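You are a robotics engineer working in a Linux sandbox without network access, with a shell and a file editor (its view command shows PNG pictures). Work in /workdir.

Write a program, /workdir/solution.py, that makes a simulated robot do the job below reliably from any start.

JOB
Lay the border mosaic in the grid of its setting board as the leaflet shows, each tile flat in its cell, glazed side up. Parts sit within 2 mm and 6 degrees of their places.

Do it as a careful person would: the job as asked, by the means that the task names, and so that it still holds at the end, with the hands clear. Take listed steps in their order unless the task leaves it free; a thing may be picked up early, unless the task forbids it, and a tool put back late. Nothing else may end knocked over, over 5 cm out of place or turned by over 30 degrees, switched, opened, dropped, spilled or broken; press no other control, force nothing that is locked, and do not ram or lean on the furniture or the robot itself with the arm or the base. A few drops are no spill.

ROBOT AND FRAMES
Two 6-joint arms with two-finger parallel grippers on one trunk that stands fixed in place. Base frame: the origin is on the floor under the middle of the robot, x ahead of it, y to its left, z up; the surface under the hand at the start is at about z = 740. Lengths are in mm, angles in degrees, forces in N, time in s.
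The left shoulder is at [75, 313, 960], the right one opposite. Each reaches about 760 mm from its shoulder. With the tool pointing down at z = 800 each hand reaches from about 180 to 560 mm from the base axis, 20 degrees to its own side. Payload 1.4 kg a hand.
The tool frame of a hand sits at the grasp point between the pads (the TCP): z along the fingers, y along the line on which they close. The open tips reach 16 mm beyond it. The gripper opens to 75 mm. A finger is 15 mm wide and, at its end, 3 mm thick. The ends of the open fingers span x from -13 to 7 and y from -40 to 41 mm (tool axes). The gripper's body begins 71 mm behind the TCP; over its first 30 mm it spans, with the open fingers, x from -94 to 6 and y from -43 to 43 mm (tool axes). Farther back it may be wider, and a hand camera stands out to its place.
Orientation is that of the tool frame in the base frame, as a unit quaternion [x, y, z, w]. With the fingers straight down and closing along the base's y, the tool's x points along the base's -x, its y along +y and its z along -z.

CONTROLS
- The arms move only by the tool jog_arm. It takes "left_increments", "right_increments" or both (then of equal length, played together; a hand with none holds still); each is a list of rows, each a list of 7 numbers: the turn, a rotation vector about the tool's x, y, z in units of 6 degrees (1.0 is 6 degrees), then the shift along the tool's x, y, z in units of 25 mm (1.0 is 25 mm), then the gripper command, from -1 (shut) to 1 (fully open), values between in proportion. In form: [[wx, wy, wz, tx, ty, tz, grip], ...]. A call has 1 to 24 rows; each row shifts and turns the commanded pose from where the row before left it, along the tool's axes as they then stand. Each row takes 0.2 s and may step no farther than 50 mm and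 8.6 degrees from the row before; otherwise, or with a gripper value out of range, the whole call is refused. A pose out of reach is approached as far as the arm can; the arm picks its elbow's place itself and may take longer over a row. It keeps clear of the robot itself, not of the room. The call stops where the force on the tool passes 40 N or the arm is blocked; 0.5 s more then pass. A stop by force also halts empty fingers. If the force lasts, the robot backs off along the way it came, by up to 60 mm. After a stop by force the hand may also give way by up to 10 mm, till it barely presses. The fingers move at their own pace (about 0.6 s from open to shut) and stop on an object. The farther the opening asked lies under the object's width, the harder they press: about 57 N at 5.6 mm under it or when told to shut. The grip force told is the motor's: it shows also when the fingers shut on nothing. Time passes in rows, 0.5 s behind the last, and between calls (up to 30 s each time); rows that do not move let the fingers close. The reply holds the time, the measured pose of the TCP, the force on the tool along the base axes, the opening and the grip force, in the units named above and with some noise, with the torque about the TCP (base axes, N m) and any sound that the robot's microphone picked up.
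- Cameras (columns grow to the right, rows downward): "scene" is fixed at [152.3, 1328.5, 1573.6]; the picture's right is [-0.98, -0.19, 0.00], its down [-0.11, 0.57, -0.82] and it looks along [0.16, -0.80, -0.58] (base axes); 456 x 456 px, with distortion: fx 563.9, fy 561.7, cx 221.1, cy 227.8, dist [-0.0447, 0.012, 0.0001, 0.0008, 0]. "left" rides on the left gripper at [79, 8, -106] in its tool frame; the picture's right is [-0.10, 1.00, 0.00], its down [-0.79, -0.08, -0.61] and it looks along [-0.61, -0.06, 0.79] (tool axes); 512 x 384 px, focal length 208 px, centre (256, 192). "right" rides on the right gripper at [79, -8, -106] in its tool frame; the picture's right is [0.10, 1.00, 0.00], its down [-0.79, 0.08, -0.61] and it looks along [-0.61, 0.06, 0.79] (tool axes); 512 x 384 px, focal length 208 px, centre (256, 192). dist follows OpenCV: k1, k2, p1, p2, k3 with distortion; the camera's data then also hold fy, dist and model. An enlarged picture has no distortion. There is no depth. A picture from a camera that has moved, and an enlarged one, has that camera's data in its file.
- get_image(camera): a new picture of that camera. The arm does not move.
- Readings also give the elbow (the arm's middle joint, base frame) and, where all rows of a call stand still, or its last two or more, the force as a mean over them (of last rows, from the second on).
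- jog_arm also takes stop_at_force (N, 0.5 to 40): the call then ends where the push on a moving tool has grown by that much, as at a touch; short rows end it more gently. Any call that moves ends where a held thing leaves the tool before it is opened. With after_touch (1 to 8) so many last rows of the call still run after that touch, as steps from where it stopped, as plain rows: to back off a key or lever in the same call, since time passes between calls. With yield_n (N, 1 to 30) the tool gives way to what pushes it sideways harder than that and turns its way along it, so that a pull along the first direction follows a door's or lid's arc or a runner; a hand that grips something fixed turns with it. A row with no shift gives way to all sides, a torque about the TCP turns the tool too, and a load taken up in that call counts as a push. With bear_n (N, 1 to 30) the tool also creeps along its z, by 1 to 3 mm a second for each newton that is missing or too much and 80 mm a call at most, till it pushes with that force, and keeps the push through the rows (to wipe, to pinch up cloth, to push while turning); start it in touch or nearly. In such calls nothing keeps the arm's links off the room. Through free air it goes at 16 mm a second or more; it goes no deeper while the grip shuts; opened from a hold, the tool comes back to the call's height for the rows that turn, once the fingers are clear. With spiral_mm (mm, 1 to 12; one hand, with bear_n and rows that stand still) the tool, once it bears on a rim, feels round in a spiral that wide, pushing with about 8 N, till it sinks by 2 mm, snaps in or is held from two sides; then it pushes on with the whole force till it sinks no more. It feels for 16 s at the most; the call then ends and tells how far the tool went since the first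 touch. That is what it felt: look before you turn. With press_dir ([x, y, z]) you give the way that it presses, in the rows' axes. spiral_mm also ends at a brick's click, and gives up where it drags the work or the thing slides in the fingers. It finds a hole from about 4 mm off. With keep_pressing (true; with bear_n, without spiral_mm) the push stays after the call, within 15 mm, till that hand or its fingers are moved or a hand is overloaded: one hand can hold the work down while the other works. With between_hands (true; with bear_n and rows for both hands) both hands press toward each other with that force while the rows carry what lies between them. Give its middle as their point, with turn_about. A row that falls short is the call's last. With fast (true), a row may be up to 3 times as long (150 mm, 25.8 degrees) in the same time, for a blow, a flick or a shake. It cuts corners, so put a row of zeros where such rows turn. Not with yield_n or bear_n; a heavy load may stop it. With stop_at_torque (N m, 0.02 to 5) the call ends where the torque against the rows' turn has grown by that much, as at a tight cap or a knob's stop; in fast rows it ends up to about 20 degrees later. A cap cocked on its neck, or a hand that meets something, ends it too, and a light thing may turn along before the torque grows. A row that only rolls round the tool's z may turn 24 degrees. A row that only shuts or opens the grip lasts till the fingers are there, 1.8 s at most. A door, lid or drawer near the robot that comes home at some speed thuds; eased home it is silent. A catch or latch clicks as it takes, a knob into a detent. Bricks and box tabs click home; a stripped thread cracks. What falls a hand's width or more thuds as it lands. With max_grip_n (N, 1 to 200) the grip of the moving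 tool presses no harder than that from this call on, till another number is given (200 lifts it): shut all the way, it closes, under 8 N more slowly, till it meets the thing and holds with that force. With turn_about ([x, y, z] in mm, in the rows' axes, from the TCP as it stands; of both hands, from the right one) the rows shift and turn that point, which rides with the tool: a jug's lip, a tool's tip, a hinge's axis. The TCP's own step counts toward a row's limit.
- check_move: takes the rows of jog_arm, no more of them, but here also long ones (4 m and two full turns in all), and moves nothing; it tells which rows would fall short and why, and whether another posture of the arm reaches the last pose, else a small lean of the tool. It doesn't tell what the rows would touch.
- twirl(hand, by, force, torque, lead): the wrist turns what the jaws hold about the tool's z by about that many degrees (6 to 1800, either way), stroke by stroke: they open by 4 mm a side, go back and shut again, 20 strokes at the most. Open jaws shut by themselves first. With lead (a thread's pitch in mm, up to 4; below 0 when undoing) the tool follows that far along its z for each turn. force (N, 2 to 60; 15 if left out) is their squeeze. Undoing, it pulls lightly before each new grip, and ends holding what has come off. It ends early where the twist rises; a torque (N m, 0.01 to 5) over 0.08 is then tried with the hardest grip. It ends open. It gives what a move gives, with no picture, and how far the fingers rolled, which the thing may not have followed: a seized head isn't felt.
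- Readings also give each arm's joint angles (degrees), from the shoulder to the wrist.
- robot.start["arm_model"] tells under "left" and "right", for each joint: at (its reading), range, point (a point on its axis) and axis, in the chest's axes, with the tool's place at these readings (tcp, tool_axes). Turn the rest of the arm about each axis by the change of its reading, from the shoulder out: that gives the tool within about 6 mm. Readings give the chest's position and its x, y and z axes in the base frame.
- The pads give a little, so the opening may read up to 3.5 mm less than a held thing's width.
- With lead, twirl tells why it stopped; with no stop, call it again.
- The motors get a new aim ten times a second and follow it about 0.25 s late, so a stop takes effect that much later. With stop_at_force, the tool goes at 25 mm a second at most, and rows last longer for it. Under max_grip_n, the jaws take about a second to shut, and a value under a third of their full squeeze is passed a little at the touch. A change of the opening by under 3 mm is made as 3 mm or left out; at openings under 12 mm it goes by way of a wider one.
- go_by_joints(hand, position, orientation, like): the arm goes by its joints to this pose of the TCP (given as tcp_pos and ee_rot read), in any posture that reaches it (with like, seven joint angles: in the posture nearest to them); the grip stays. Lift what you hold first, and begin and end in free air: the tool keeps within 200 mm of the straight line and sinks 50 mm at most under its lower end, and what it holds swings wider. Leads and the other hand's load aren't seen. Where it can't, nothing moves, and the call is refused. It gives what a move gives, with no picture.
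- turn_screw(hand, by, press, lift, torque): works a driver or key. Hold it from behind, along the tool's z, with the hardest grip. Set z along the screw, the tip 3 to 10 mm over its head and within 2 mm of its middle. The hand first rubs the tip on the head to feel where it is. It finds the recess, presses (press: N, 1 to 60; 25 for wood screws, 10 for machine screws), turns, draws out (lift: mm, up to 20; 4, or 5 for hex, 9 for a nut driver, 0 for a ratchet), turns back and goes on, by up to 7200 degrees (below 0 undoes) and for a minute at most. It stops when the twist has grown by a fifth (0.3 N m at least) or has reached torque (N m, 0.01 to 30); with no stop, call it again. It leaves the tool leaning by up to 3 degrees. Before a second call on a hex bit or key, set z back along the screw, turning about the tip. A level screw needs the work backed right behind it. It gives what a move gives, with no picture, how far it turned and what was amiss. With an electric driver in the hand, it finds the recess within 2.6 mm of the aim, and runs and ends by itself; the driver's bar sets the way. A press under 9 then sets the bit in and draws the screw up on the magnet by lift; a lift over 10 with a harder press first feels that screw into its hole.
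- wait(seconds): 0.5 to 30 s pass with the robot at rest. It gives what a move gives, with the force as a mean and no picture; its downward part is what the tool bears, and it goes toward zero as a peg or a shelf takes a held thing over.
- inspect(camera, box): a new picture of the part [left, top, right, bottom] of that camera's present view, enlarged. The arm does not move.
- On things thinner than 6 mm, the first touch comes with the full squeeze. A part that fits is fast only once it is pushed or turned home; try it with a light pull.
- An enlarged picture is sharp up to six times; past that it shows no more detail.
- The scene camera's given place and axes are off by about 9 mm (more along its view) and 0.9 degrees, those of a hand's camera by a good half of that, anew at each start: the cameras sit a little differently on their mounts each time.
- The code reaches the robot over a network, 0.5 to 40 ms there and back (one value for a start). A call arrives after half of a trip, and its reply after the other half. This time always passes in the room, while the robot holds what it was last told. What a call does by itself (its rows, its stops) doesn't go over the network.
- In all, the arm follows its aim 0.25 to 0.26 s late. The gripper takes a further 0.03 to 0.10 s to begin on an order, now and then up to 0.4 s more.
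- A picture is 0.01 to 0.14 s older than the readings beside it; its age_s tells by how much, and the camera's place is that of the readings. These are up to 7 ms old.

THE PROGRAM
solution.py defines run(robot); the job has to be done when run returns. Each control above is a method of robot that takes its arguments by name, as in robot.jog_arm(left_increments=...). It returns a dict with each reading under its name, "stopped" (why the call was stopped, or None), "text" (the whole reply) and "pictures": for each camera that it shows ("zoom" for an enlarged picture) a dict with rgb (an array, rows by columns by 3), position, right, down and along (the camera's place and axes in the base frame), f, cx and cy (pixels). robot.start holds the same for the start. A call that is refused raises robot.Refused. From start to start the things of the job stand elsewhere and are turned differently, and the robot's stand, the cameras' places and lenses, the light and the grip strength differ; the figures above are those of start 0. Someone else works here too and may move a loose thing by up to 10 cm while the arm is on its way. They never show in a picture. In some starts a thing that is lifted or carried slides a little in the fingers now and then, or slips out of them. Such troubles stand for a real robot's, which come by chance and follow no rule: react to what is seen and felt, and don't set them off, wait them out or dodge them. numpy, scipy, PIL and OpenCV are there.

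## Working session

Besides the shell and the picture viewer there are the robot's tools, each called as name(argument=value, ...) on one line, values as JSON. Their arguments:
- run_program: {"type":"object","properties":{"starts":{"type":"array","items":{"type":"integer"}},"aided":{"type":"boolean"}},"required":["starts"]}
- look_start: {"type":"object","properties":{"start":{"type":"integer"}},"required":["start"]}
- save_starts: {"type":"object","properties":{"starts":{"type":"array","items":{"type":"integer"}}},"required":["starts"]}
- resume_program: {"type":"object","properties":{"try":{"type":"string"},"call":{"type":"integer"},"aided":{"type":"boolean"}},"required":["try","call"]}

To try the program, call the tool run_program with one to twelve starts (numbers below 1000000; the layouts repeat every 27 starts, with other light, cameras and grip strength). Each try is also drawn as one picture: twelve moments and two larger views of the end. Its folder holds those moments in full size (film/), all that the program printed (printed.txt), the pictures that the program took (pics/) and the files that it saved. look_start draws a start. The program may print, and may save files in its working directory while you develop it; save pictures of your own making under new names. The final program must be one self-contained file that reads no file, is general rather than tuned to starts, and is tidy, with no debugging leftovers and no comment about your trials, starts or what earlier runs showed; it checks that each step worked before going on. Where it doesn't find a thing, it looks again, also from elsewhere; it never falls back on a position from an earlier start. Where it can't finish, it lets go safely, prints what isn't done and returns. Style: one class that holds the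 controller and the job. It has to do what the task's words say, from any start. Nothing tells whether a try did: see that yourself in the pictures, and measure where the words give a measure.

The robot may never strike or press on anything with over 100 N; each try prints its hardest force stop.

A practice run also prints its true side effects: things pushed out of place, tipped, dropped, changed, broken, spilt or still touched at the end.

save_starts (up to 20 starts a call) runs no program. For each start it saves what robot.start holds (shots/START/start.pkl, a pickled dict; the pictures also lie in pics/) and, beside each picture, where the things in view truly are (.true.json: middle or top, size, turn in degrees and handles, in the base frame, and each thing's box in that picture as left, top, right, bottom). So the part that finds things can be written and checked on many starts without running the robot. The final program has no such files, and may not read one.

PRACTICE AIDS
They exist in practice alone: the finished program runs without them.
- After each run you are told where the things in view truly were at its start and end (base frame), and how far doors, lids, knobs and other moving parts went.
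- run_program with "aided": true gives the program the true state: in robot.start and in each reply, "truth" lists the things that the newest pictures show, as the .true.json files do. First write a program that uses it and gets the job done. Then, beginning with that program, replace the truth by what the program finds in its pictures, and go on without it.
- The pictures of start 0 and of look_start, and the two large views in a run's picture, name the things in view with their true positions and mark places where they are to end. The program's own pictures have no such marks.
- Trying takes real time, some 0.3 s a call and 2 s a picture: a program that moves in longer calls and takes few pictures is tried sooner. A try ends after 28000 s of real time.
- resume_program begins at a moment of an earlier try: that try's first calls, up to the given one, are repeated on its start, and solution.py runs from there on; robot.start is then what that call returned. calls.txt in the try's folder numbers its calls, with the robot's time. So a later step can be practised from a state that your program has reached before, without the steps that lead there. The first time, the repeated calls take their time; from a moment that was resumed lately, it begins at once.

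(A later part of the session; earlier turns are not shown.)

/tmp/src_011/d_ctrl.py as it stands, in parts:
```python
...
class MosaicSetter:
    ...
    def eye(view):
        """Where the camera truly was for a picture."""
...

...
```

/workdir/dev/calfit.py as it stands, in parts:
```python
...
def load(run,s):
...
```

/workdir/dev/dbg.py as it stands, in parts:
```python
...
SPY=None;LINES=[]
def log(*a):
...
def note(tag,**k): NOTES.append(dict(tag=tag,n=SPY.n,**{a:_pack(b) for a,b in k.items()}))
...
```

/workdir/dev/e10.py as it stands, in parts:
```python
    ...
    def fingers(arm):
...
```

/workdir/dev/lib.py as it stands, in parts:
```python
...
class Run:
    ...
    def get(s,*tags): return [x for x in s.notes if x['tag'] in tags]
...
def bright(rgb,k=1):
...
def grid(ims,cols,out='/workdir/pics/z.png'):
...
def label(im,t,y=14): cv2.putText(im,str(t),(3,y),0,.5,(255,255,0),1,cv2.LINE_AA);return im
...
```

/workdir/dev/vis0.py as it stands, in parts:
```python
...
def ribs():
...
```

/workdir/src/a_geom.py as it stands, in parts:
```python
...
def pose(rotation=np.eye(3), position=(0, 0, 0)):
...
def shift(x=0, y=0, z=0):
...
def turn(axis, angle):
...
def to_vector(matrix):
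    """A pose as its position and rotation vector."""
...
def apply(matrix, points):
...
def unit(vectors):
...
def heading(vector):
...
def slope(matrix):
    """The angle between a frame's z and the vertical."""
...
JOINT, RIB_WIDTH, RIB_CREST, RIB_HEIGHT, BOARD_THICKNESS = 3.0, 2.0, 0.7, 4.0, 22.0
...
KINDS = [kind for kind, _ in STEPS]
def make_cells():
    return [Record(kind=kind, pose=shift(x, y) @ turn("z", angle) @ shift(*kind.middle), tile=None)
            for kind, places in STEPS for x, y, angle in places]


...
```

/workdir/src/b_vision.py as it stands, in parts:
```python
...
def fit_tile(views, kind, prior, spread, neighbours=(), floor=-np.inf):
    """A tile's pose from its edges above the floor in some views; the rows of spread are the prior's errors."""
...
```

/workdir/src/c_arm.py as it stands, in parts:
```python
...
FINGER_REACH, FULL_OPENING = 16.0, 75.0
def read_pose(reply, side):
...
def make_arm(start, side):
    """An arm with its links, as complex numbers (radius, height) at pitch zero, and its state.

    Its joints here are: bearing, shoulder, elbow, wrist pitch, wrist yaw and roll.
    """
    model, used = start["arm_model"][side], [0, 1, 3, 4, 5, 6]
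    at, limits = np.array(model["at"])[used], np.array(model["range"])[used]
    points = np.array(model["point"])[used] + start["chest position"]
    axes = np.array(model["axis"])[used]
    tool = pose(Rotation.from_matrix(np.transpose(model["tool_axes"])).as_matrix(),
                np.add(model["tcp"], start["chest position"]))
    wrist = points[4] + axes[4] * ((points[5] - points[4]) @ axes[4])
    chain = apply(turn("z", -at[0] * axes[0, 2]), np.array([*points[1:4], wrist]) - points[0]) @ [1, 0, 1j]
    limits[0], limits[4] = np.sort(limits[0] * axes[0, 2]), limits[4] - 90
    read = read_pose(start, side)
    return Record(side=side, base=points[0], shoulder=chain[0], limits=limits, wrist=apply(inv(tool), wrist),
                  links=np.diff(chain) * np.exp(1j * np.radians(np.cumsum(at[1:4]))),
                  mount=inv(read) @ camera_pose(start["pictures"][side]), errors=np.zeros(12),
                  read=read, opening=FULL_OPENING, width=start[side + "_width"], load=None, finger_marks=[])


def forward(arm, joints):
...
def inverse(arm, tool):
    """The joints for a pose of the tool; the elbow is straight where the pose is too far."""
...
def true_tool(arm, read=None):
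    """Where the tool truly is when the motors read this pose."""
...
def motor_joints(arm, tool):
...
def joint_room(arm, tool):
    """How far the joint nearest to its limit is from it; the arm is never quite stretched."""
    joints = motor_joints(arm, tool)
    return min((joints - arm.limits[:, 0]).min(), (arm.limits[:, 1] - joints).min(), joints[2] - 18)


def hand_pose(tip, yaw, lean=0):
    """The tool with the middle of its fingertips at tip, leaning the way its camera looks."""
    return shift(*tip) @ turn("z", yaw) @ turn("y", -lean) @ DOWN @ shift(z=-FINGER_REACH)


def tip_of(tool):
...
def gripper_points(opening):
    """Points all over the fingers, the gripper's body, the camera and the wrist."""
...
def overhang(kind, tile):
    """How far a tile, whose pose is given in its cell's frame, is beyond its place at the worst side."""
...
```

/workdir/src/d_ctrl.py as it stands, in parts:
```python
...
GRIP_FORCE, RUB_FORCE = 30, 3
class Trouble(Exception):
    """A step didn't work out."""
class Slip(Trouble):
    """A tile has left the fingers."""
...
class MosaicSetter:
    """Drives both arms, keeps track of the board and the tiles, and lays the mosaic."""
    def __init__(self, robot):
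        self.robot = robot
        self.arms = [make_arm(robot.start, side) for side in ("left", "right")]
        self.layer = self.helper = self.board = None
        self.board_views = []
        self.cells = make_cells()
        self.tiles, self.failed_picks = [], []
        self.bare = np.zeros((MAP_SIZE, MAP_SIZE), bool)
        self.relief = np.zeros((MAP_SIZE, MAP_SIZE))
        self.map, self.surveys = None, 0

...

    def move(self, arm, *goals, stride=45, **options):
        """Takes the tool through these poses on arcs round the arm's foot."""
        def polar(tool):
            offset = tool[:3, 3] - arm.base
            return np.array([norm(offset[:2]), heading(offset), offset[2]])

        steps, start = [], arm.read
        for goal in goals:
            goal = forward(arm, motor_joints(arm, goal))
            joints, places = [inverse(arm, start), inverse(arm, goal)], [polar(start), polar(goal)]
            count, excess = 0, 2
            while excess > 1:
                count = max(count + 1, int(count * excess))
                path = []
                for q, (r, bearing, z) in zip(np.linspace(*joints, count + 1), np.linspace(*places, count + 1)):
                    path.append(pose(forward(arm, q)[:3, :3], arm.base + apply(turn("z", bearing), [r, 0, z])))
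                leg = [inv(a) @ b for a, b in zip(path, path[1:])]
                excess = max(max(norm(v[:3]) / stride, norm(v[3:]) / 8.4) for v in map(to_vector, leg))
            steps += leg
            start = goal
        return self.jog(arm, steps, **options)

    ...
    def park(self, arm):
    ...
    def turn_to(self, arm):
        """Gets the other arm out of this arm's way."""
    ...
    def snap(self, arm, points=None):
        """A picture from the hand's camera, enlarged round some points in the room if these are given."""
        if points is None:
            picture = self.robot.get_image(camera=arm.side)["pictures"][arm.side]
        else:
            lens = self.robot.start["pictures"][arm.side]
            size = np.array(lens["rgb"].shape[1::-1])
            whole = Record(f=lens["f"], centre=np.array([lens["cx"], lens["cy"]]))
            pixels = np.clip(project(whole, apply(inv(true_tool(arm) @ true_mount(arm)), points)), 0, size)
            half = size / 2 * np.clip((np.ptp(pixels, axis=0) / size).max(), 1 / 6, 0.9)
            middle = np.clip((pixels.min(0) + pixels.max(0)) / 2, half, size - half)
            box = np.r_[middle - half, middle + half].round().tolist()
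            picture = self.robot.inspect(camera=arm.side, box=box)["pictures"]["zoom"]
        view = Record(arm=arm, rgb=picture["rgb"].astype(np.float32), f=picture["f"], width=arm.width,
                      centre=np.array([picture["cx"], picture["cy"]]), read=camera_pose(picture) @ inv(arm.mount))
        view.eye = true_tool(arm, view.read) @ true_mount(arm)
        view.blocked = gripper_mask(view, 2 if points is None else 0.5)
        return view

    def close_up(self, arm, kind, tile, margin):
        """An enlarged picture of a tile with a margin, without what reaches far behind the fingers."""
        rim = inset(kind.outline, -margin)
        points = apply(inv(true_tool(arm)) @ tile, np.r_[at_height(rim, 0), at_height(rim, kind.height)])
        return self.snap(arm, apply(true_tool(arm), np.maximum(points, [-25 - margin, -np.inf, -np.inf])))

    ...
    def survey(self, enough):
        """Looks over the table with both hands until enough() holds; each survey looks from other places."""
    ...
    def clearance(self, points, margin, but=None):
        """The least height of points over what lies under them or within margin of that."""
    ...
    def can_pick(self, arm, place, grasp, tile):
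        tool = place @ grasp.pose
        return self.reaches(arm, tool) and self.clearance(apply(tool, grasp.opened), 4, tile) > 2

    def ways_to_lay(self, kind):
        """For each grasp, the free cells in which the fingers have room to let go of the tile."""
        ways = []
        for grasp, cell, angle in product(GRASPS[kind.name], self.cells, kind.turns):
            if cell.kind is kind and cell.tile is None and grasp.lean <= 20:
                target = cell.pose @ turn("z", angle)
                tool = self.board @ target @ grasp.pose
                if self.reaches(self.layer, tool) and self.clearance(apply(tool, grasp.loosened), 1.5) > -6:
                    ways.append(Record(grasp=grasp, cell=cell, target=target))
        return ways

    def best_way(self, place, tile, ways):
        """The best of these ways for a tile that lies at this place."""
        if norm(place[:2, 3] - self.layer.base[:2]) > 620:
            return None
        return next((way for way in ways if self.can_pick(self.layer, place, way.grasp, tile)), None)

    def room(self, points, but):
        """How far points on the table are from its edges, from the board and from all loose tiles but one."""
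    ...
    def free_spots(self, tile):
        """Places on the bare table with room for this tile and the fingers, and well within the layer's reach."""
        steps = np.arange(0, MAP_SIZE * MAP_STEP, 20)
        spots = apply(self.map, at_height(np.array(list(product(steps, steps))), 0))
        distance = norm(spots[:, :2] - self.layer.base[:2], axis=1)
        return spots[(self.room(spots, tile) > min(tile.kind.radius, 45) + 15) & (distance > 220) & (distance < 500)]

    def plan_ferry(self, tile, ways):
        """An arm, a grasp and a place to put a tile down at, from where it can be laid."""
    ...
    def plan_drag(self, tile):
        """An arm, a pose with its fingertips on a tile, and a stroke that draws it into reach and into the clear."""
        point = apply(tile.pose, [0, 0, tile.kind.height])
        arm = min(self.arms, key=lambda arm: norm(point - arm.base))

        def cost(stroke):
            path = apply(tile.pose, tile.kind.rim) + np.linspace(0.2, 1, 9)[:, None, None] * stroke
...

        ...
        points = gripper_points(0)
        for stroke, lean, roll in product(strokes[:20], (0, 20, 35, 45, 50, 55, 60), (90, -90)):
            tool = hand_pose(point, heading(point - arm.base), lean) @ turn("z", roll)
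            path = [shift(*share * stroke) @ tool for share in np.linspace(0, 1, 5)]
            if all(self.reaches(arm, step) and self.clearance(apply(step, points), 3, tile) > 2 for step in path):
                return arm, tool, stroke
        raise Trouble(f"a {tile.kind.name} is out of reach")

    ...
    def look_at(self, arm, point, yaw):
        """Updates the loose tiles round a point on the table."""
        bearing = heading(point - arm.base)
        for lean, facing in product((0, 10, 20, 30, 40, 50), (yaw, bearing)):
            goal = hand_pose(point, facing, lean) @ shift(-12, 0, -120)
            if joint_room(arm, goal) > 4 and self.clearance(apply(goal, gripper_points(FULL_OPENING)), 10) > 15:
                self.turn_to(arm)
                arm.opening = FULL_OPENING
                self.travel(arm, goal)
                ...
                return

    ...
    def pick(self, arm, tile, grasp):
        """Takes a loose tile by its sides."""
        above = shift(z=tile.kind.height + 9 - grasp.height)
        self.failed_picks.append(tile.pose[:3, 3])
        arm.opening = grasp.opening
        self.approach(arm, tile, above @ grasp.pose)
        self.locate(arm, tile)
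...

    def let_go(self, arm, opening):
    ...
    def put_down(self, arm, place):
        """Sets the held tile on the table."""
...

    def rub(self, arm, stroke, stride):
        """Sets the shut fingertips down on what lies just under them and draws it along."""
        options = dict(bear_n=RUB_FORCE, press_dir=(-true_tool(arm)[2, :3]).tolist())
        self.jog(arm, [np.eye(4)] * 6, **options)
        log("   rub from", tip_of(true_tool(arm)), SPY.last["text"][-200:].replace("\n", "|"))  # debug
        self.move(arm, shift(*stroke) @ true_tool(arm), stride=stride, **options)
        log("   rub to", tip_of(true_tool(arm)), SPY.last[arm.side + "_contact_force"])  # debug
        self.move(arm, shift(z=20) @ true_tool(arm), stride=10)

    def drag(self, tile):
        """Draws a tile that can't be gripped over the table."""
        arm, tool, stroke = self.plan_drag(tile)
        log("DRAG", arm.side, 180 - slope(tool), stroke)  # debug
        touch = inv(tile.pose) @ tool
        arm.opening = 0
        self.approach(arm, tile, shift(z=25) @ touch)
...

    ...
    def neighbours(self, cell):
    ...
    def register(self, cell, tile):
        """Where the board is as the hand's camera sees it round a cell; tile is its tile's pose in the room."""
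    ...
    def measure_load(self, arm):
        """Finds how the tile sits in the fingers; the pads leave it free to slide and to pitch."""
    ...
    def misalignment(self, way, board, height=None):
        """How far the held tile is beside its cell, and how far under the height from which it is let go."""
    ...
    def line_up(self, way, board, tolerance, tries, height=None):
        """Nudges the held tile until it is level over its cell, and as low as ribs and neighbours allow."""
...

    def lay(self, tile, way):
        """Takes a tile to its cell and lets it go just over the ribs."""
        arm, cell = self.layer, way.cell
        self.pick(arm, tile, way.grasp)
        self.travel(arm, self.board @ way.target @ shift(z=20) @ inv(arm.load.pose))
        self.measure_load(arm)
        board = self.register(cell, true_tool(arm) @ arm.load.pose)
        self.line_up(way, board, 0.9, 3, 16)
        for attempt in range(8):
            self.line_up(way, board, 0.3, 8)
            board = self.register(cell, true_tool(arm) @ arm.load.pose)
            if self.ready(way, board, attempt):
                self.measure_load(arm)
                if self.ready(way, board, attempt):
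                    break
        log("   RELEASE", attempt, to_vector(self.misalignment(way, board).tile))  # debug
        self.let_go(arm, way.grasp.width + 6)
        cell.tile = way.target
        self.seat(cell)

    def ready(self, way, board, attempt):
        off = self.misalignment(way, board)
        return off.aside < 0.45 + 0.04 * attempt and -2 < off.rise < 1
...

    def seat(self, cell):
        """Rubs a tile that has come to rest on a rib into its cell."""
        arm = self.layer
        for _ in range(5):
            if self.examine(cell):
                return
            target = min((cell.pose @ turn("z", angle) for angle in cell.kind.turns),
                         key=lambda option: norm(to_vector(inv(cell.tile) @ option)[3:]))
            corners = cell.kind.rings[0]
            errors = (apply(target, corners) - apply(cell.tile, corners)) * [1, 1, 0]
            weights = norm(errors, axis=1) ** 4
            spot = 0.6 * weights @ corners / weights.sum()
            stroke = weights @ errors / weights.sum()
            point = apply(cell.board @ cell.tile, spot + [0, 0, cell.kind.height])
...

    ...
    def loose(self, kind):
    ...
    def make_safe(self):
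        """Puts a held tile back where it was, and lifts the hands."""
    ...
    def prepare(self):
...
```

```bash
cd /workdir; cp -r src /tmp/src_before13; python3 - <<'E'
import re
p='src/d_ctrl.py';s=open(p).read()
def swap(name,new):
    global s
    m=re.search(r'^    def %s\(.*?(?=^    def |^    @property|^    # ---|\Z)'%name,s,re.S|re.M);assert m,name
    s=s[:m.start()]+new.strip('\n')+'\n\n'+s[m.end():]
def rep(a,b):
    global s
    assert s.count(a)==1,(a,s.count(a));s=s.replace(a,b)
rep("self.map, self.surveys = None, 0","self.map, self.surveys, self.checked = None, 0, {}")
swap('jog','''
    def take_readings(self, arm, reply):
        arm.read, arm.width = read_pose(reply, arm.side), reply[arm.side + "_width"]
        if arm.load and arm.width < arm.load.grasp.width - 6:
            lost, arm.load = arm.load, None
            raise Slip(lost.kind, tip_of(true_tool(arm)))

    def rest(self, arm):
        """Waits till the arm has stopped swaying."""
        for _ in range(6):
            if not arm.swaying:
                return
            before = arm.read
            self.take_readings(arm, self.robot.wait(seconds=0.5))
            arm.swaying = norm(to_vector(inv(before) @ arm.read) * [1, 1, 1, 3, 3, 3]) > 0.7

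    def jog(self, arm, steps, **options):
        """Plays steps that are given in the tool's frame, and tells whether the arm could follow them."""
        for first in range(0, len(steps), 24):
            reply = self.robot.jog_arm(**rows_for(arm, steps[first:first + 24]), **options)
            arm.swaying = True
            self.take_readings(arm, reply)
            if reply["stopped"]:
                self.take_readings(arm, self.robot.wait(seconds=1.5))
                raise Trouble(f"the {arm.side} hand was stopped: {reply['stopped']}")
            if "short by" in reply["text"]:
                return False
        return True
''')
swap('move','''
    def move(self, arm, *goals, stride=45, **options):
        return self.jog(arm, steps_through(arm, goals, stride, 8.4), **options)
''')
swap('travel','''
    def route(self, arm, goal):
        """Poses that lead the tool to a goal over board and tiles, and turn it only where there is room."""
        def raised(tool):
            swing = (180 - slope(tool)) / 2 if arm.load else 0
            return shift(z=max(self.carry_z + swing - tip_of(tool)[2], 0)) @ tool

        def in_the_clear(tool):
            offset = tool[:2, 3] - arm.base[:2]
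            x, y = arm.base[:2] + unit(offset) * np.clip(norm(offset), 280, 430)
            return pose(tool[:3, :3], [max(x, 290) if abs(y) < 540 else x, y, tool[2, 3]])

        start = true_tool(arm)
        way = [start, raised(start), in_the_clear(raised(start)), in_the_clear(raised(goal)), raised(goal), goal]
        step = to_vector(inv(way[1]) @ way[4])
        if norm(step[:3]) < 80 and norm(step[3:]) < 30:
            del way[2:4]
        return [b for a, b in zip(way, way[1:]) if b is goal or abs(b - a).max() > 0.01]

    def travel(self, arm, goal):
        for _ in range(2):
            if self.move(arm, *self.route(arm, goal)) or norm(to_vector(inv(true_tool(arm)) @ goal)) < 8:
                return
        raise Trouble(f"the {arm.side} arm fell short of its goal")
''')
rep('''are given."""
        if points is None:''','''are given."""
        self.rest(arm)
        if points is None:''')
rep('''behind the fingers."""
''','''behind the fingers."""
        self.rest(arm)
''')
swap('reaches','''
    def clear_of_trunk(self, arm, tool):
        """Whether the arm can come to a pose without meeting the robot's body; near it, the robot is asked."""
        x, y, _ = apply(tool, arm.wrist)
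        if x > 285 or abs(y) > 580:
            return True
        key = (arm.side, *tool.round(2).ravel())
        if key not in self.checked and (x > 185 or abs(y) > 460):
            deeper = shift(-3, 0, -3) @ tool
            reply = self.robot.check_move(**rows_for(arm, steps_through(arm, self.route(arm, deeper), 150, 30)[:24]))
            self.checked[key] = "body" not in reply["text"]
        return self.checked.get(key, False)

    def reaches(self, arm, tool):
        """Whether the arm's joints let it work in this pose and come to it from above."""
        return joint_room(arm, tool) > 5 and joint_room(arm, shift(z=self.carry_z - tip_of(tool)[2]) @ tool) > 2

    def can_look_from(self, arm, tool):
        return (joint_room(arm, tool) > 4 and self.clearance(apply(tool, gripper_points(FULL_OPENING)), 5) > 5
                and self.clear_of_trunk(arm, tool))
''')
rep('''        return self.reaches(arm, tool) and self.clearance(apply(tool, grasp.opened), 4, tile) > 2''',
'''        return (self.reaches(arm, tool) and self.clearance(apply(tool, grasp.opened), 4, tile) > 2
                and self.clear_of_trunk(arm, tool))''')
rep('''ways.append(Record(grasp=grasp, cell=cell, target=target))''','''ways.append(Record(grasp=grasp, cell=cell, target=target, tool=tool))''')
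rep('''if self.can_pick(self.layer, place, way.grasp, tile)), None)''','''if self.can_pick(self.layer, place, way.grasp, tile)
                     and self.clear_of_trunk(self.layer, way.tool)), None)''')
rep('''        return spots[(self.room(spots, tile) > min(tile.kind.radius, 45) + 15) & (distance > 220) & (distance < 500)]''',
'''        roomy = self.room(spots, tile) > min(tile.kind.radius, 45) + 15
        return spots[roomy & (distance > 220) & (distance < 490) & ((spots[:, 0] > 260) | (abs(spots[:, 1]) > 540))]''')
rep("(0, 20, 35, 45, 50, 55, 60), (90, -90)","(0, 20, -20, 35, -35, 45, -45, 50, 55, 60), (90, -90)")
rep('''            if all(self.reaches(arm, step) and self.clearance(apply(step, points), 3, tile) > 2 for step in path):''',
'''            if all(self.reaches(arm, step) and self.clearance(apply(step, points), 3, tile) > 2
                   for step in path) and all(self.clear_of_trunk(arm, step) for step in path[::2]):''')
rep('''product((0, 10, 20, 30, 40, 50), (yaw, bearing))''','''product((0, 10, -15, 20, -30, 30, 40, 50), (yaw, bearing))''')
rep('''            if joint_room(arm, goal) > 4 and self.clearance(apply(goal, gripper_points(FULL_OPENING)), 10) > 15:
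                self.turn_to(arm)''','''            if self.can_look_from(arm, goal):
                self.turn_to(arm)''')
swap('rub','''
    def rub(self, arm, stroke, stride):
        """Sets the shut fingertips down on what lies just under them and draws it along."""
        options = dict(bear_n=RUB_FORCE, press_dir=(-true_tool(arm)[2, :3]).tolist())
        self.jog(arm, [np.eye(4)] * 6, **options)
        goal = tip_of(true_tool(arm)) + stroke
        log("   rub from", tip_of(true_tool(arm)), "by", stroke)  # debug
        for _ in range(5):
            left = (goal - tip_of(true_tool(arm))) * [1, 1, 0]
            if left @ unit(stroke) < 0.5 * stride:
                break
            self.move(arm, shift(*left + 2 * unit(left)) @ true_tool(arm), stride=stride, **options)
            log("   rub to", tip_of(true_tool(arm)), SPY.last[arm.side + "_contact_force"])  # debug
        self.move(arm, shift(z=20) @ true_tool(arm), stride=10)
''')
swap('lay','''
    def lay(self, tile, way):
        """Takes a tile to its cell and lets it go just over the ribs."""
        arm, cell = self.layer, way.cell
        self.pick(arm, tile, way.grasp)
        self.travel(arm, self.board @ way.target @ shift(z=20) @ inv(arm.load.pose))
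        self.measure_load(arm)
        board = self.register(cell, true_tool(arm) @ arm.load.pose)
        self.line_up(way, board, 0.9, 3, 16)
        for attempt in range(12):
            self.line_up(way, board, 0.3, 8)
            board = self.register(cell, true_tool(arm) @ arm.load.pose)
            if self.ready(way, board, attempt) or attempt % 3 == 2:
                self.measure_load(arm)
                if self.ready(way, board, attempt):
                    break
        else:
            raise Trouble(f"the {cell.kind.name} couldn't be lined up with its cell")
        log("   RELEASE", attempt, to_vector(self.misalignment(way, board).tile))  # debug
        self.let_go(arm, way.grasp.width + 6)
        cell.tile = way.target
''')
swap('examine','''
    def view_cell(self, cell):
        """Enlarged pictures of a cell from two sides, with the camera's poses in the board's frame."""
        arm, views = self.layer, []
        point = apply(self.board @ cell.pose, [0, 0, 28])
        yaw = heading(-true_tool(arm)[:, 0])
        for turns in ((0, 45, -45, 90, -90, 180), (90, -90, 70, -70, 110, -110, 50, -50)):
            options = (hand_pose(point, yaw + angle, lean) for lean, angle in product((0, 15, -15, 30), turns))
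            goal = next((goal for goal in options if self.can_look_from(arm, goal)), None)
            if goal is not None:
                arm.opening, yaw = FULL_OPENING, heading(-goal[:, 0])
                self.travel(arm, goal)
                cell.board = self.register(cell, self.board @ cell.tile)
                views.append(self.close_up(arm, cell.kind, cell.board @ cell.tile, 9))
                views[-1].eye = inv(cell.board) @ views[-1].eye
        return views

    def examine(self, cell):
        """Measures how the tile at a cell lies, and whether it is down in its cell."""
        def best_of(priors):
            return max((fit_tile(views, cell.kind, prior, np.diag(spread), self.neighbours(cell), RIB_HEIGHT)
                        for prior, spread in priors), key=lambda fit: fit.score)

        views, target = self.view_cell(cell), nearest_target(cell)
        wide = [2.5, 2.5, 2, 4, 4, 4]
        fit = best_of([(target, [0.4, 0.4, 0.6, 0.6, 0.6, 0.8]), (target @ shift(z=1.5), [1.2, 1.2, 1.5, 3, 3, 2]),
                       (cell.tile, wide)])
        if fit.score < 0.42:
            fit = best_of([(fit.pose, wide)] + [(cell.tile @ shift(x, y, z), wide) for x, y, z
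                                                in product((-10, -5, 0, 5, 10), (-10, -5, 0, 5, 10), (3, 9))])
        note("examine", views=views, kind=cell.kind, prior=cell.tile, fit=fit.pose, cell=cell.pose, laid=[(k.name, t) for k, t in self.neighbours(cell)])  # debug
        log("LAID", cell.kind.name, to_vector(inv(target) @ fit.pose), apply(fit.pose, cell.kind.rings[0])[:, 2], fit.score)  # debug
        cell.tile = fit.pose
        cell.seated = apply(fit.pose, cell.kind.rings[0])[:, 2].max() < 1.6 and overhang(cell.kind, inv(target) @ fit.pose) < 1.6
''')
swap('seat','''
    def seat(self, cell):
        """Rubs a tile that has come to rest on a rib towards its cell."""
        arm, corners = self.layer, cell.kind.rings[0]
        errors = (apply(nearest_target(cell), corners) - apply(cell.tile, corners)) * [1, 1, 0]
        weights = norm(errors, axis=1) ** 4
        spot, stroke = 0.6 * weights @ corners / weights.sum(), weights @ errors / weights.sum()
        point = apply(cell.board @ cell.tile, spot + [0, 0, cell.kind.height])
        arm.opening = 0
        self.travel(arm, hand_pose(point + [0, 0, 4], heading(-true_tool(arm)[:, 0])))
        log("   SEAT", spot, stroke)  # debug
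        self.rub(arm, cell.board[:3, :3] @ (stroke + unit(stroke)), 1.0)
''')
swap('advance','''
    def fetch(self, kind):
        """Lays a tile of this kind, or else brings one to where it can be laid from."""
        def failures(tile):
            return sum(norm(tile.pose[:3, 3] - place) < 20 for place in self.failed_picks)

        def effort(tile):
            way = self.best_way(tile.pose, tile, ways)
            distance = min(norm(tile.pose[:3, 3] - arm.base) for arm in self.arms)
            return (way.grasp.cost if way else 30) + distance / 200 + 10 * failures(tile)

        ways = self.ways_to_lay(kind)
        if not self.loose(kind):
            self.survey(lambda: self.loose(kind))
        if not self.loose(kind):
            raise Trouble(f"no {kind.name} was found")
        tile = min(self.loose(kind), key=effort)
        way, point = self.best_way(tile.pose, tile, ways), tile.pose[:3, 3]
        arm = self.layer if way else min(self.arms, key=lambda arm: norm(point - arm.base))
        self.look_at(arm, point, heading(-(tile.pose @ way.grasp.pose)[:, 0] if way else point - arm.base))
        tile = min(self.loose(kind), key=lambda tile: norm(tile.pose[:3, 3] - point), default=None)
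        if tile is None or norm(tile.pose[:3, 3] - point) > 130:
            return
        if failures(tile) > 1:
            return self.drag(tile)
        way = self.best_way(tile.pose, tile, ways)
        log("TILE", kind.name, to_vector(tile.pose)[[0, 1, 5]], "moved", tile.pose[:2, 3] - point[:2], way and (way.grasp.height, way.grasp.lean, round(way.grasp.width)))  # debug
        if way:
            return self.lay(tile, way)
        plan = self.plan_ferry(tile, ways)
        if not plan:
            return self.drag(tile)
        arm, grasp, place = plan
        log("FERRY", arm.side, grasp.lean, to_vector(place)[[0, 1, 5]])  # debug
        self.pick(arm, tile, grasp)
        self.put_down(arm, place)

    def advance(self, kind):
        """Does the next thing that brings the cells of this kind nearer to being done."""
        self.checked = {}
        cell = next((cell for cell in self.cells if cell.tile is not None and not cell.seated), None)
        if cell is None:
            return self.fetch(kind)
        self.turn_to(self.layer)
        self.examine(cell)
        if not cell.seated:
            self.seat(cell)
''')
rep('''        arm, tool, stroke = self.plan_drag(tile)
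''','''        self.failed_picks.append(tile.pose[:3, 3])
        arm, tool, stroke = self.plan_drag(tile)
''')
s=s.rstrip('\n')+'''

    def lay_all(self):
        """Works through the leaflet's steps in their order."""
        for kind in KINDS:
            cells = [cell for cell in self.cells if cell.kind is kind]
            for _ in range(12 + 7 * len(cells)):
                if all(cell.seated for cell in cells):
                    break
                try:
                    self.advance(kind)
                except Slip as slip:
                    log("SLIP", slip, slip.point)  # debug
                    self.make_safe()
                    self.look_at(min(self.arms, key=lambda arm: norm(slip.point - arm.base)),
                                 np.r_[slip.point[:2], self.table_z], 0)
                except Trouble as trouble:
                    log("TROUBLE", trouble)  # debug
                    self.make_safe()
            if not all(cell.seated for cell in cells):
                raise Trouble(f"not every {kind.name} could be laid")

    def run(self):
        try:
            self.prepare()
            self.lay_all()
            print("The mosaic is laid: every tile was seen to be down in its cell.")
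        except Trouble as trouble:
            missing = [cell.kind.name for cell in self.cells if not cell.seated]
            print(f"Not done, as {trouble}. Still to be laid: {', '.join(missing)}.")
            self.make_safe()
        for arm in self.arms:
            self.park(arm)
'''
open(p,'w').write(s)

p='src/c_arm.py';s=open(p).read()
rep("load=None, finger_marks=[])","load=None, swaying=False,\n                  finger_marks=[])")
rep("joints[2] - 18)","joints[2] - 30)")
rep('''def hand_pose(''','''def steps_through(arm, goals, stride, swing):
    """Steps in the tool's frame that take it through these poses, on arcs round the arm's foot."""
    def polar(tool):
        offset = tool[:3, 3] - arm.base
        return np.array([norm(offset[:2]), heading(offset), offset[2]])

    steps, start = [], arm.read
    for goal in goals:
        goal = forward(arm, motor_joints(arm, goal))
        joints, places = [inverse(arm, start), inverse(arm, goal)], [polar(start), polar(goal)]
        count, excess = 0, 2
        while excess > 1:
            count = max(count + 1, int(count * excess))
            path = [pose(forward(arm, q)[:3, :3], arm.base + apply(turn("z", bearing), [r, 0, z]))
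                    for q, (r, bearing, z) in zip(np.linspace(*joints, count + 1), np.linspace(*places, count + 1))]
            leg = [inv(a) @ b for a, b in zip(path, path[1:])]
            excess = max(max(norm(v[:3]) / stride, norm(v[3:]) / swing) for v in map(to_vector, leg))
        steps += leg
        start = goal
    return steps


def rows_for(arm, steps):
    """Steps of the tool as the robot's controls take them."""
    grip = float(np.clip(2 * arm.opening / FULL_OPENING - 1, -1, 1))
    return {arm.side + "_increments": [[*(v[3:] / 6).tolist(), *(v[:3] / 25).tolist(), grip]
                                       for v in map(to_vector, steps)]}


def hand_pose(''')
open(p,'w').write(s)

p='src/a_geom.py';s=open(p).read()
rep('''tile=None)
            for kind, places in STEPS for x, y, angle in places]
''','''tile=None,
                   seated=False) for kind, places in STEPS for x, y, angle in places]


def nearest_target(cell):
    """Of the poses in which a tile fits its cell, the one nearest to that of the tile there."""
    return min((cell.pose @ turn("z", angle) for angle in cell.kind.turns),
               key=lambda target: norm(to_vector(inv(cell.tile) @ target)[3:]))
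''')
open(p,'w').write(s)
E
cat > dev/full.py <<'E'
def main(robot):
    m=MosaicSetter(robot)
    try: m.run()
    finally:
        txt='\n'.join(LINES)
        print({k:txt.count(k) for k in ('TILE','FERRY','DRAG','RELEASE','SEAT','TROUBLE','SLIP')})
    m.look_at(m.layer,m.board[:3,3]+[0,0,20],heading(m.board[:,1]*np.sign(m.board[:2,1]@(m.board[:2,3]-m.layer.base[:2]))))
    m.park(m.layer)
E
./build.sh dev/full.py
```

```text
(no output)
```

run_program(starts=[4,10])

```text
start 4: the program ran to its end; ended at 1309 s after 1241 calls; force stops 0; side effects: none; picture: runs/015_start4/film.png
truly, at the start (base frame, mm): wide bar tile middle [556.0, -240.0, 745.0], turned 125.0 degrees; lozenge tile middle [534.0, -109.0, 745.0], turned -65.0 degrees; narrow bar tile middle [572.0, 396.0, 745.0], turned 166.0 degrees; narrow bar tile middle [606.0, -353.0, 745.0], turned 13.0 degrees; corner tile middle [293.0, -145.0, 745.0], turned 86.0 degrees; corner tile middle [260.0, -331.0, 745.0], turned 96.0 degrees; corner tile middle [304.0, 371.0, 745.0], turned -112.0 degrees; corner tile middle [230.0, 463.0, 745.0], turned -129.0 degrees; pencil tile middle [514.0, 222.0, 747.0], turned -63.0 degrees; pencil tile middle [221.0, 76.0, 747.0], turned 67.0 degrees; wide bar tile middle [225.0, 559.0, 745.0], turned -99.0 degrees; lozenge tile middle [349.0, 452.0, 745.0], turned 77.0 degrees; narrow bar tile middle [440.0, -219.0, 745.0], turned 108.0 degrees; narrow bar tile middle [401.0, -332.0, 745.0], turned 22.0 degrees; corner tile middle [431.0, 397.0, 745.0], turned 73.0 degrees; corner tile middle [217.0, 195.0, 745.0], turned 105.0 degrees
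truly, at the end (base frame, mm): wide bar tile middle [556.0, -240.0, 745.0], turned 125.0 degrees; lozenge tile middle [358.0, 35.0, 767.0], turned 91.0 degrees; narrow bar tile middle [572.0, 396.0, 745.0], turned 166.0 degrees; narrow bar tile middle [606.0, -353.0, 745.0], turned 13.0 degrees; corner tile middle [341.0, 156.0, 767.0], turned 90.0 degrees; corner tile middle [375.0, 54.0, 767.0], turned -90.0 degrees; corner tile middle [341.0, 195.0, 767.0], turned 90.0 degrees; corner tile middle [341.0, 55.0, 767.0], turned 90.0 degrees; pencil tile middle [514.0, 222.0, 747.0], turned -63.0 degrees; pencil tile middle [221.0, 76.0, 747.0], turned 67.0 degrees; wide bar tile middle [225.0, 559.0, 745.0], turned -99.0 degrees; lozenge tile middle [358.0, 176.0, 767.0], turned -90.0 degrees; narrow bar tile middle [440.0, -219.0, 745.0], turned 108.0 degrees; narrow bar tile middle [401.0, -332.0, 745.0], turned 22.0 degrees; corner tile middle [375.0, 195.0, 767.0], turned -90.0 degrees; corner tile middle [341.0, 15.0, 767.0], turned 90.0 degrees
Not done, as not every yellow corner could be laid. Still to be laid: yellow corner, wide bar, wide bar, narrow bar, narrow bar, narrow bar, narrow bar, pencil, pencil, pencil, pencil.
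{'TILE': 18, 'FERRY': 2, 'DRAG': 20, 'RELEASE': 9, 'SEAT': 1, 'TROUBLE': 1, 'SLIP': 0}
calls 1241 sim 1309.3 real 1609 cpu 81

start 10: the program ran to its end; ended at 63 s after 47 calls; force stops 0; side effects: none; picture: runs/015_start10/film.png
truly, at the start (base frame, mm): wide bar tile middle [339.0, 313.0, 745.0], turned 27.0 degrees; lozenge tile middle [424.0, 166.0, 745.0], turned -37.0 degrees; narrow bar tile middle [479.0, 315.0, 745.0], turned 113.0 degrees; corner tile middle [548.0, 529.0, 745.0], turned 70.0 degrees; corner tile middle [624.0, 357.0, 745.0], turned -21.0 degrees; corner tile middle [32.0, 727.0, 745.0], turned -24.0 degrees; corner tile middle [125.0, 742.0, 745.0], turned -135.0 degrees; pencil tile middle [410.0, 382.0, 747.0], turned 176.0 degrees; pencil tile middle [376.0, 533.0, 747.0], turned 130.0 degrees; lozenge tile middle [-66.0, 887.0, 745.0], turned 168.0 degrees; narrow bar tile middle [303.0, 154.0, 745.0], turned -167.0 degrees; narrow bar tile middle [241.0, 246.0, 745.0], turned -63.0 degrees; corner tile middle [229.0, 740.0, 745.0], turned -159.0 degrees; corner tile middle [491.0, 122.0, 745.0], turned -72.0 degrees; corner tile middle [167.0, 780.0, 745.0], turned 21.0 degrees; pencil tile middle [246.0, 592.0, 747.0], turned -56.0 degrees
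truly, at the end (base frame, mm): wide bar tile middle [339.0, 313.0, 745.0], turned 27.0 degrees; lozenge tile middle [424.0, 166.0, 745.0], turned -37.0 degrees; narrow bar tile middle [-76.0, 743.0, 745.0], turned 82.0 degrees; narrow bar tile middle [479.0, 315.0, 745.0], turned 113.0 degrees; corner tile middle [548.0, 529.0, 745.0], turned 70.0 degrees; corner tile middle [624.0, 357.0, 745.0], turned -21.0 degrees; corner tile middle [32.0, 727.0, 745.0], turned -24.0 degrees; corner tile middle [125.0, 742.0, 745.0], turned -135.0 degrees; pencil tile middle [410.0, 382.0, 747.0], turned 176.0 degrees; pencil tile middle [376.0, 533.0, 747.0], turned 130.0 degrees; wide bar tile middle [-165.0, 699.0, 745.0], turned -153.0 degrees; lozenge tile middle [-66.0, 887.0, 745.0], turned 168.0 degrees; narrow bar tile middle [303.0, 154.0, 745.0], turned -167.0 degrees; narrow bar tile middle [241.0, 246.0, 745.0], turned -63.0 degrees; corner tile middle [-195.0, 770.0, 745.0], turned -113.0 degrees; corner tile middle [229.0, 740.0, 745.0], turned -159.0 degrees
Not done, as the setting board wasn't found. Still to be laid: lozenge, lozenge, white corner, white corner, white corner, white corner, yellow corner, yellow corner, yellow corner, yellow corner, wide bar, wide bar, narrow bar, narrow bar, narrow bar, narrow bar, pencil, pencil, pencil, pencil.
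{'TILE': 0, 'FERRY': 0, 'DRAG': 0, 'RELEASE': 0, 'SEAT': 0, 'TROUBLE': 0, 'SLIP': 0}
Traceback (most recent call last):
  File "solution.py", line 1517, in run
    try: main(SPY)
         ~~~~^^^^^
  File "solution.py", line 1530, in main
    m.look_at(m.layer,m.board[:3,3]+[0,0,20],heading(m.board[:,1]*np.sign(m.board[:2,1]@(m.board[:2,3]-m.layer.base[:2]))))
                      ~~~~~~~^^^^^^
TypeError: 'NoneType' object is not subscriptable

calls 47 sim 63.0 real 71 cpu 3
```

```bash
cd /workdir; grep -v "line up\|ribs \|match\|rub to\|load" runs/015_start4/log.txt | cut -c1-150 | head -130; cat > /tmp/q.py <<'E'
exec(open('dev/lib.py').read())
R=Run('015_start10')
grid([label(bright(np.array(Image.open(f).convert('RGB')).astype(float),.75).copy(),n) for n,f in R.file.items()][:20],5)
for x in R.get('call'):
    if x['name']=='jog_arm':
        s='left' if 'left_increments' in x['args'] else 'right';print(x['n'],s,x['reply'][s+'_tcp_pos'],end=';')
E
python3 /tmp/q.py
```

```text
  59   65.2 calibrated [ -0.84   0.01   0.52  -0.2   -0.35  -5.01  -0.04  -1.81 -10.02  -0.39   0.01   0.41] [ 0.99  0.8  -0.53  1.86 -4.83  2.25 -2.1
  97  107.9 survey [2, 4, 3, 2, 5, 4]
 100  111.4 TILE lozenge [347.14 453.08  77.61] moved [ 0.86 -0.35] (3.5, 0, 36)
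 103  114.0 TROUBLE the lozenge isn't where it was
 107  117.6 TILE lozenge [411.7  485.01  77.61] moved [64.56 31.94] (3.5, 0, 36)
 111  120.3    locate [ 0.55 -2.16 -2.93  0.08 -0.68 -1.77] 0.54
 117  126.4    gripped 35.10 of 36.02 [ 0.32 -0.11  0.31  0.06  0.13  0.02]
 136  142.7    RELEASE 1 [-0.08  0.11  5.43  0.06 -0.17 -0.24]
 146  151.2 LAID lozenge [ 0.2   0.06 -0.77  0.15  0.32 -0.83] [-0.9  -0.69 -0.65 -0.85] 0.55
 150  159.4 TILE lozenge [ 528.98 -120.65  116.41] moved [1.28 5.22] None
 150  159.4 FERRY right 20 [483.65  64.67 116.41]
 154  163.8    locate [ 4.66 -4.4  -4.15  0.17  0.19 -2.35] 0.44
 160  169.7    gripped 35.10 of 36.02 [ 0.81  0.16  0.72 -0.01  0.25  0.05]
 168  184.9 TILE lozenge [483.49  61.6  116.41] moved [-0.16 -3.07] (3.5, 0, 36)
 173  188.7    locate [ 0.28 -0.76 -1.92 -0.11 -0.39  0.41] 0.49
 179  194.4    gripped 35.10 of 36.02 [ 0.36  0.74  0.57 -0.14  0.07  0.05]
 196  210.1    RELEASE 1 [-0.01  0.42  5.31 -0.63  0.62 -0.22]
 206  218.6 LAID lozenge [-0.02  0.24 -0.5  -0.26  0.6   0.29] [-0.73 -0.64 -0.27 -0.36] 0.54
 207  218.6   ! check_move None left hand would fall short: row 3, 4 (row 3: the arm would meet the robot's body; short by 13.0 mm and 0.0 degrees; no
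 208  218.6   ! check_move None left hand would fall short: row 3, 4 (row 3: the arm would meet the robot's body; short by 11.0 mm and 0.0 degrees; no
 209  218.6   ! check_move None left hand would fall short: row 3, 4 (row 3: the arm would meet the robot's body; short by 11.0 mm and 0.0 degrees; no
 210  218.6   ! check_move None left hand would fall short: row 3, 4 (row 3: the arm would meet the robot's body; short by 16.0 mm and 0.0 degrees; no
 211  218.6   ! check_move None left hand would fall short: row 3, 4 (row 3: the arm would meet the robot's body; short by 10.0 mm and 0.0 degrees; no
 212  218.6   ! check_move None left hand would fall short: row 3, 4 (row 3: the arm would meet the robot's body; short by 15.0 mm and 0.0 degrees; no
 213  218.6   ! check_move None left hand would fall short: row 3, 4 (row 3: the arm would meet the robot's body; short by 10.0 mm and 0.0 degrees; no
 214  218.6   ! check_move None left hand would fall short: row 3, 4 (row 3: the arm would meet the robot's body; short by 14.0 mm and 0.0 degrees; no
 215  218.6   ! check_move None left hand would fall short: row 3, 4 (row 3: the arm would meet the robot's body; short by 8.0 mm and 0.0 degrees; no 
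 216  218.6   ! check_move None left hand would fall short: row 3, 4 (row 3: the arm would meet the robot's body; short by 13.0 mm and 0.0 degrees; no
 217  218.6   ! check_move None left hand would fall short: row 3, 4 (row 3: the arm would meet the robot's body; short by 16.0 mm and 0.0 degrees; no
 218  218.6   ! check_move None left hand would fall short: row 3, 4 (row 3: the arm would meet the robot's body; short by 10.0 mm and 0.0 degrees; no
 222  224.6 TILE white corner [ 426.    393.05 -107.12] moved [1.93 0.6 ] (3.5, 0, 30)
 226  227.1    locate [-2.55 -0.6  -3.21 -0.12  0.27 -1.11] 0.51
 229  230.8    gripped 29.70 of 30.50 [-0.21 -0.35  0.55  0.2   0.1  -0.04]
 244  244.4    RELEASE 0 [ 0.08 -0.38  5.05 -0.1   0.32  0.07]
 254  253.2 LAID white corner [-0.47 -0.1  -0.79 -0.04  0.34 -0.31] [-0.81 -0.66 -0.86 -0.88] 0.59
 255  253.2   ! check_move None left hand would fall short: row 5, 6 (row 5: the arm would meet the robot's body; short by 10.0 mm and 0.0 degrees; no
 256  253.2   ! check_move None left hand would fall short: row 5, 6 (row 5: the arm would meet the robot's body; short by 10.0 mm and 0.0 degrees; no
 257  253.2   ! check_move None left hand would fall short: row 5, 6 (row 5: the arm would meet the robot's body; short by 8.0 mm and 0.0 degrees; no 
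 258  253.2   ! check_move None left hand would fall short: row 5, 6 (row 5: the arm would meet the robot's body; short by 13.0 mm and 0.0 degrees; no
 259  253.2   ! check_move None left hand would fall short: row 5, 6 (row 5: the arm would meet the robot's body; short by 7.0 mm and 0.0 degrees; no 
 260  253.2   ! check_move None left hand would fall short: row 5, 6 (row 5: the arm would meet the robot's body; short by 12.0 mm and 0.0 degrees; no
 261  253.2   ! check_move None left hand would fall short: row 5, 6 (row 5: the arm would meet the robot's body; short by 7.0 mm and 0.0 degrees; no 
 262  253.2   ! check_move None left hand would fall short: row 5, 6 (row 5: the arm would meet the robot's body; short by 11.0 mm and 0.0 degrees; no
 263  253.2   ! check_move None left hand would fall short: row 5, 6 (row 5: the arm would meet the robot's body; short by 5.0 mm and 0.0 degrees; no 
 264  253.2   ! check_move None left hand would fall short: row 5, 6 (row 5: the arm would meet the robot's body; short by 10.0 mm and 0.0 degrees; no
 265  253.2   ! check_move None left hand would fall short: row 5, 6 (row 5: the arm would meet the robot's body; short by 13.0 mm and 0.0 degrees; no
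 266  253.2   ! check_move None left hand would fall short: row 5, 6 (row 5: the arm would meet the robot's body; short by 7.0 mm and 0.0 degrees; no 
 272  258.6 TILE white corner [ 281.22 -157.91  -95.08] moved [-2.45 -0.33] (3.5, 10, 30)
 276  261.0    locate [-2.49  0.13  3.24  0.15  0.3   0.61] 0.37
 281  266.4    gripped 29.70 of 30.50 [-0.03  0.11 -0.22  0.19 -0.12  0.08]
 323  295.1    RELEASE 4 [-0.61  0.08  4.79  0.06 -0.09  0.15]
 334  304.6 LAID white corner [-2.38  0.6   1.69  5.35  7.58 -0.54] [ 3.26  3.34 -1.1   1.71] 0.60
 335  306.2    SEAT [ 0.83 -1.57  0.  ] [ 2.43 -0.6   0.  ]
 336  307.9    rub from [333.52 149.17 772.08] by [-0.87 -3.39 -0.02]
 347  318.4 LAID white corner [ 0.41 -0.35 -0.84  0.01  0.06 -0.02] [-0.84 -0.82 -0.86 -0.85] 0.60
 348  318.4   ! check_move None left hand would fall short: row 3, 4 (row 3: the arm would meet the robot's body; short by 13.0 mm and 0.0 degrees; no
 349  318.4   ! check_move None left hand would fall short: row 3, 4 (row 3: the arm would meet the robot's body; short by 12.0 mm and 0.0 degrees; no
 350  318.4   ! check_move None left hand would fall short: row 3, 4 (row 3: the arm would meet the robot's body; short by 10.0 mm and 0.0 degrees; no
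 351  318.4   ! check_move None left hand would fall short: row 3, 4 (row 3: the arm would meet the robot's body; short by 16.0 mm and 0.0 degrees; no
 352  318.4   ! check_move None left hand would fall short: row 3, 4 (row 3: the arm would meet the robot's body; short by 10.0 mm and 0.0 degrees; no
 353  318.4   ! check_move None left hand would fall short: row 3, 4 (row 3: the arm would meet the robot's body; short by 15.0 mm and 0.0 degrees; no
 354  318.4   ! check_move None left hand would fall short: row 3, 4 (row 3: the arm would meet the robot's body; short by 10.0 mm and 0.0 degrees; no
 355  318.4   ! check_move None left hand would fall short: row 3, 4 (row 3: the arm would meet the robot's body; short by 15.0 mm and 0.0 degrees; no
 356  318.4   ! check_move None left hand would fall short: row 3, 4 (row 3: the arm would meet the robot's body; short by 9.0 mm and 0.0 degrees; no 
 357  318.4   ! check_move None left hand would fall short: row 3, 4 (row 3: the arm would meet the robot's body; short by 13.0 mm and 0.0 degrees; no
 358  318.4   ! check_move None left hand would fall short: row 3, 4 (row 3: the arm would meet the robot's body; short by 16.0 mm and 0.0 degrees; no
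 359  318.4   ! check_move None left hand would fall short: row 3, 4 (row 3: the arm would meet the robot's body; short by 10.0 mm and 0.0 degrees; no
 364  322.8   ! check_move None left hand would fall short: row 4, 5 (row 4: the arm would meet the robot's body; short by 14.0 mm and 0.0 degrees; no
 365  322.8   ! check_move None left hand would fall short: row 4, 5 (row 4: the arm would meet the robot's body; short by 14.0 mm and 0.0 degrees; no
 366  322.8   ! check_move None left hand would fall short: row 4, 5 (row 4: the arm would meet the robot's body; short by 12.0 mm and 0.0 degrees; no
 367  322.8   ! check_move None left hand would fall short: row 4, 5 (row 4: the arm would meet the robot's body; short by 12.0 mm and 0.0 degrees; no
 368  322.8   ! check_move None left hand would fall short: row 4, 5 (row 4: the arm would meet the robot's body; short by 10.0 mm and 0.0 degrees; no
 369  322.8   ! check_move None left hand would fall short: row 4, 5 (row 4: the arm would meet the robot's body; short by 9.0 mm and 0.0 degrees; no 
 370  322.8   ! check_move None left hand would fall short: row 4, 5 (row 4: the arm would meet the robot's body; short by 14.0 mm and 0.0 degrees; no
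 371  322.8   ! check_move None left hand would fall short: row 4, 5 (row 4: the arm would meet the robot's body; short by 12.0 mm and 0.0 degrees; no
 371  322.8 TILE white corner [211.27 189.05 -77.02] moved [-3.66  1.17] None
 372  322.8   ! check_move None left hand would fall short: row 7 (row 7: the arm would meet the robot's body; short by 31.0 mm and 0.0 degrees; no cl
 372  322.8 DRAG left 35.00 [ 34.64 -20.     0.  ]
 377  331.3    rub from [205.25 193.02 751.41] by [ 34.64 -20.     0.  ]
 386  340.9 TILE white corner [242.83 173.71 -77.02] moved [-1.58  3.15] (3.5, 0, 30)
 391  344.6    locate [ 0.57 -0.69 -1.68 -0.09 -0.33 -2.84] 0.62
 395  348.9    gripped 29.70 of 30.50 [-0.03 -0.04  0.03 -0.01  0.02  0.14]
 421  366.9    RELEASE 2 [-0.28 -0.36  5.56 -0.14  0.29 -0.14]
 433  377.4 LAID white corner [ 0.09 -0.25 -0.91 -0.03 -0.03 -0.12] [-0.92 -0.91 -0.9  -0.91] 0.61
 437  384.9 TILE white corner [ 251.13 -347.59  -83.04] moved [5.39 5.72] None
 470  384.9 FERRY right 0 [ 281.73 -113.18 -173.04]
 474  391.1    locate [-0.16 -0.07  0.16 -0.02  0.29 -1.54] 0.52
 477  394.6    gripped 29.70 of 30.50 [-0.18 -1.08  0.52 -0.02  0.01  0.14]
 485  410.4 TILE white corner [ 280.19 -112.95 -173.35] moved [-1.54  0.23] (3.5, 0, 30)
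 489  412.9    locate [ 1.17 -0.48  1.9   0.19  0.3   0.18] 0.47
 492  416.4    gripped 29.70 of 30.50 [ 0.09 -0.77 -0.08 -0.03 -0.    0.05]
 516  434.2    RELEASE 2 [-0.09  0.07  5.42  0.08 -0.06  0.18]
 526  442.7 LAID white corner [-0.31  0.07 -0.83 -0.15  0.49 -0.24] [-0.89 -0.62 -0.9  -0.98] 0.56
 529  447.1 TILE yellow corner [ 303.46  367.48 -113.14] moved [-0.35  1.28] (3.5, 10, 30)
 534  450.8    locate [-1.54 -0.15 -2.06 -0.32  0.3   1.14] 0.51
 538  455.0    gripped 29.70 of 30.50 [-0.71 -0.24  0.53  0.18 -0.07  0.04]
 562  474.7    RELEASE 1 [-0.22 -0.07  6.83 -0.19 -0.23  0.1 ]
 572  483.6 LAID yellow corner [-0.31  0.09 -1.03  0.12 -0.29  0.33] [-1.06 -1.   -0.94 -1.11] 0.60
 576  487.8 TILE yellow corner [ 210.68  381.5  -179.37] moved [-0.16 -0.01] None
 576  487.8 DRAG left 20.00 [95.26 55.    0.  ]
 581  496.6    rub from [209.28 381.49 750.77] by [95.26 55.    0.  ]
 587  505.5 TILE yellow corner [ 227.8   459.8  -137.23] moved [-75.14  23.31] None
 588  505.5 DRAG left 0.00 [75.  0.  0.]
 593  512.3    rub from [224.92 461.37 751.05] by [75.  0.  0.]
 599  521.1 TILE yellow corner [ 290.24  464.82 -131.21] moved [-9.56  3.52] (3.5, 10, 30)
 603  523.5    locate [-1.78  0.43 -1.5  -0.35  0.18 -0.35] 0.51
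 606  527.4    gripped 29.70 of 30.50 [ 0.77 -0.1   0.51 -0.23  0.04 -0.02]
 658  564.6    RELEASE 5 [ 0.04  0.03  8.21 -0.11 -0.05  0.43]
 668  573.1 LAID yellow corner [ 0.38 -0.39 -0.61 -0.64  2.54 -0.08] [-0.43 -0.95 -1.29  0.19] 0.54
 673  581.2 TILE yellow corner [ 232.29 -243.4   -28.85] moved [ 3.88 -0.63] None
 674  581.2 DRAG right 0.00 [110.   0.   0.]
 679  589.6    rub from [ 230.63 -241.1   754.09] by [110.   0.   0.]
 689  603.4 TILE yellow corner [ 215.51  387.1  -179.37] moved [-2.21 -0.33] None
 690  603.4   ! check_move None left hand would fall short: row 6 (row 6: the arm would meet the robot's body; short by 43.0 mm and 0.0 degrees; no cl
 690  603.4 DRAG left 20.00 [77.78 77.78  0.  ]
 695  612.1    rub from [213.77 385.36 750.38] by [77.78 77.78  0.  ]
 702  621.2   ! check_move None left hand would fall short: row 4, 5 (row 4: the arm would meet the robot's body; short by 3.0 mm and 0.0 degrees; no 
 702  621.2 DRAG left 20.00 [110.   0.   0.]
 707  628.3    rub from [218.59 394.6  751.22] by [110.   0.   0.]
 714  638.5 TILE yellow corner [ 321.22  393.87 -173.35] moved [-7.91 -0.1 ] (6.5, -10, 30)
 719  642.0    locate [-1.68  0.22 -2.3  -0.03  0.04 -2.76] 0.52
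 723  646.0    gripped 29.70 of 30.50 [ 0.64 -0.47 -0.09 -0.09  0.24 -0.19]
 743  661.2    RELEASE 1 [-0.27  0.01  5.03 -0.01 -0.08  0.12]
 753  670.4 LAID yellow corner [-0.01  0.11 -0.93 -0.07  0.67  0.15] [-0.91 -1.05 -1.09 -0.7 ] 0.55
 764  688.0 TILE yellow corner [ 232.66 -244.64  -28.85] moved [2.13 4.63] None
 765  688.0 DRAG right 0.00 [110.   0.   0.]
 770  696.2    rub from [ 229.61 -244.    752.68] by [110.   0.   0.]
 799  731.7 DRAG right 0.00 [110.   0.   0.]
 805  741.1    rub from [ 231.51 -244.48  752.36] by [110.   0.   0.]
 845  791.0 DRAG right 0.00 [110.   0.   0.]
1 right [282.1, -487.1, 946.3];2 left [347.1, 222.2, 954.5];5 left [306.3, 473.8, 955.4];8 left [202.2, 497.4, 943.5];11 left [126.9, 508.1, 941.9];14 left [123.5, 507.9, 943.8];17 left [282.0, 487.5, 947.8];18 right [345.8, -222.0, 955.9];21 right [304.1, -471.8, 954.8];24 left [225.2, 54.0, 953.4];27 left [85.3, 597.7, 959.1];30 left [109.8, 521.7, 942.2];33 left [122.1, 508.8, 943.1];36 left [123.4, 508.1, 942.8];39 left [282.0, 484.0, 945.9];40 right [228.5, -53.2, 959.9];43 right [86.4, -599.5, 956.0];46 left [282.0, 485.8, 946.2];47 right [285.2, -485.2, 945.7];
```

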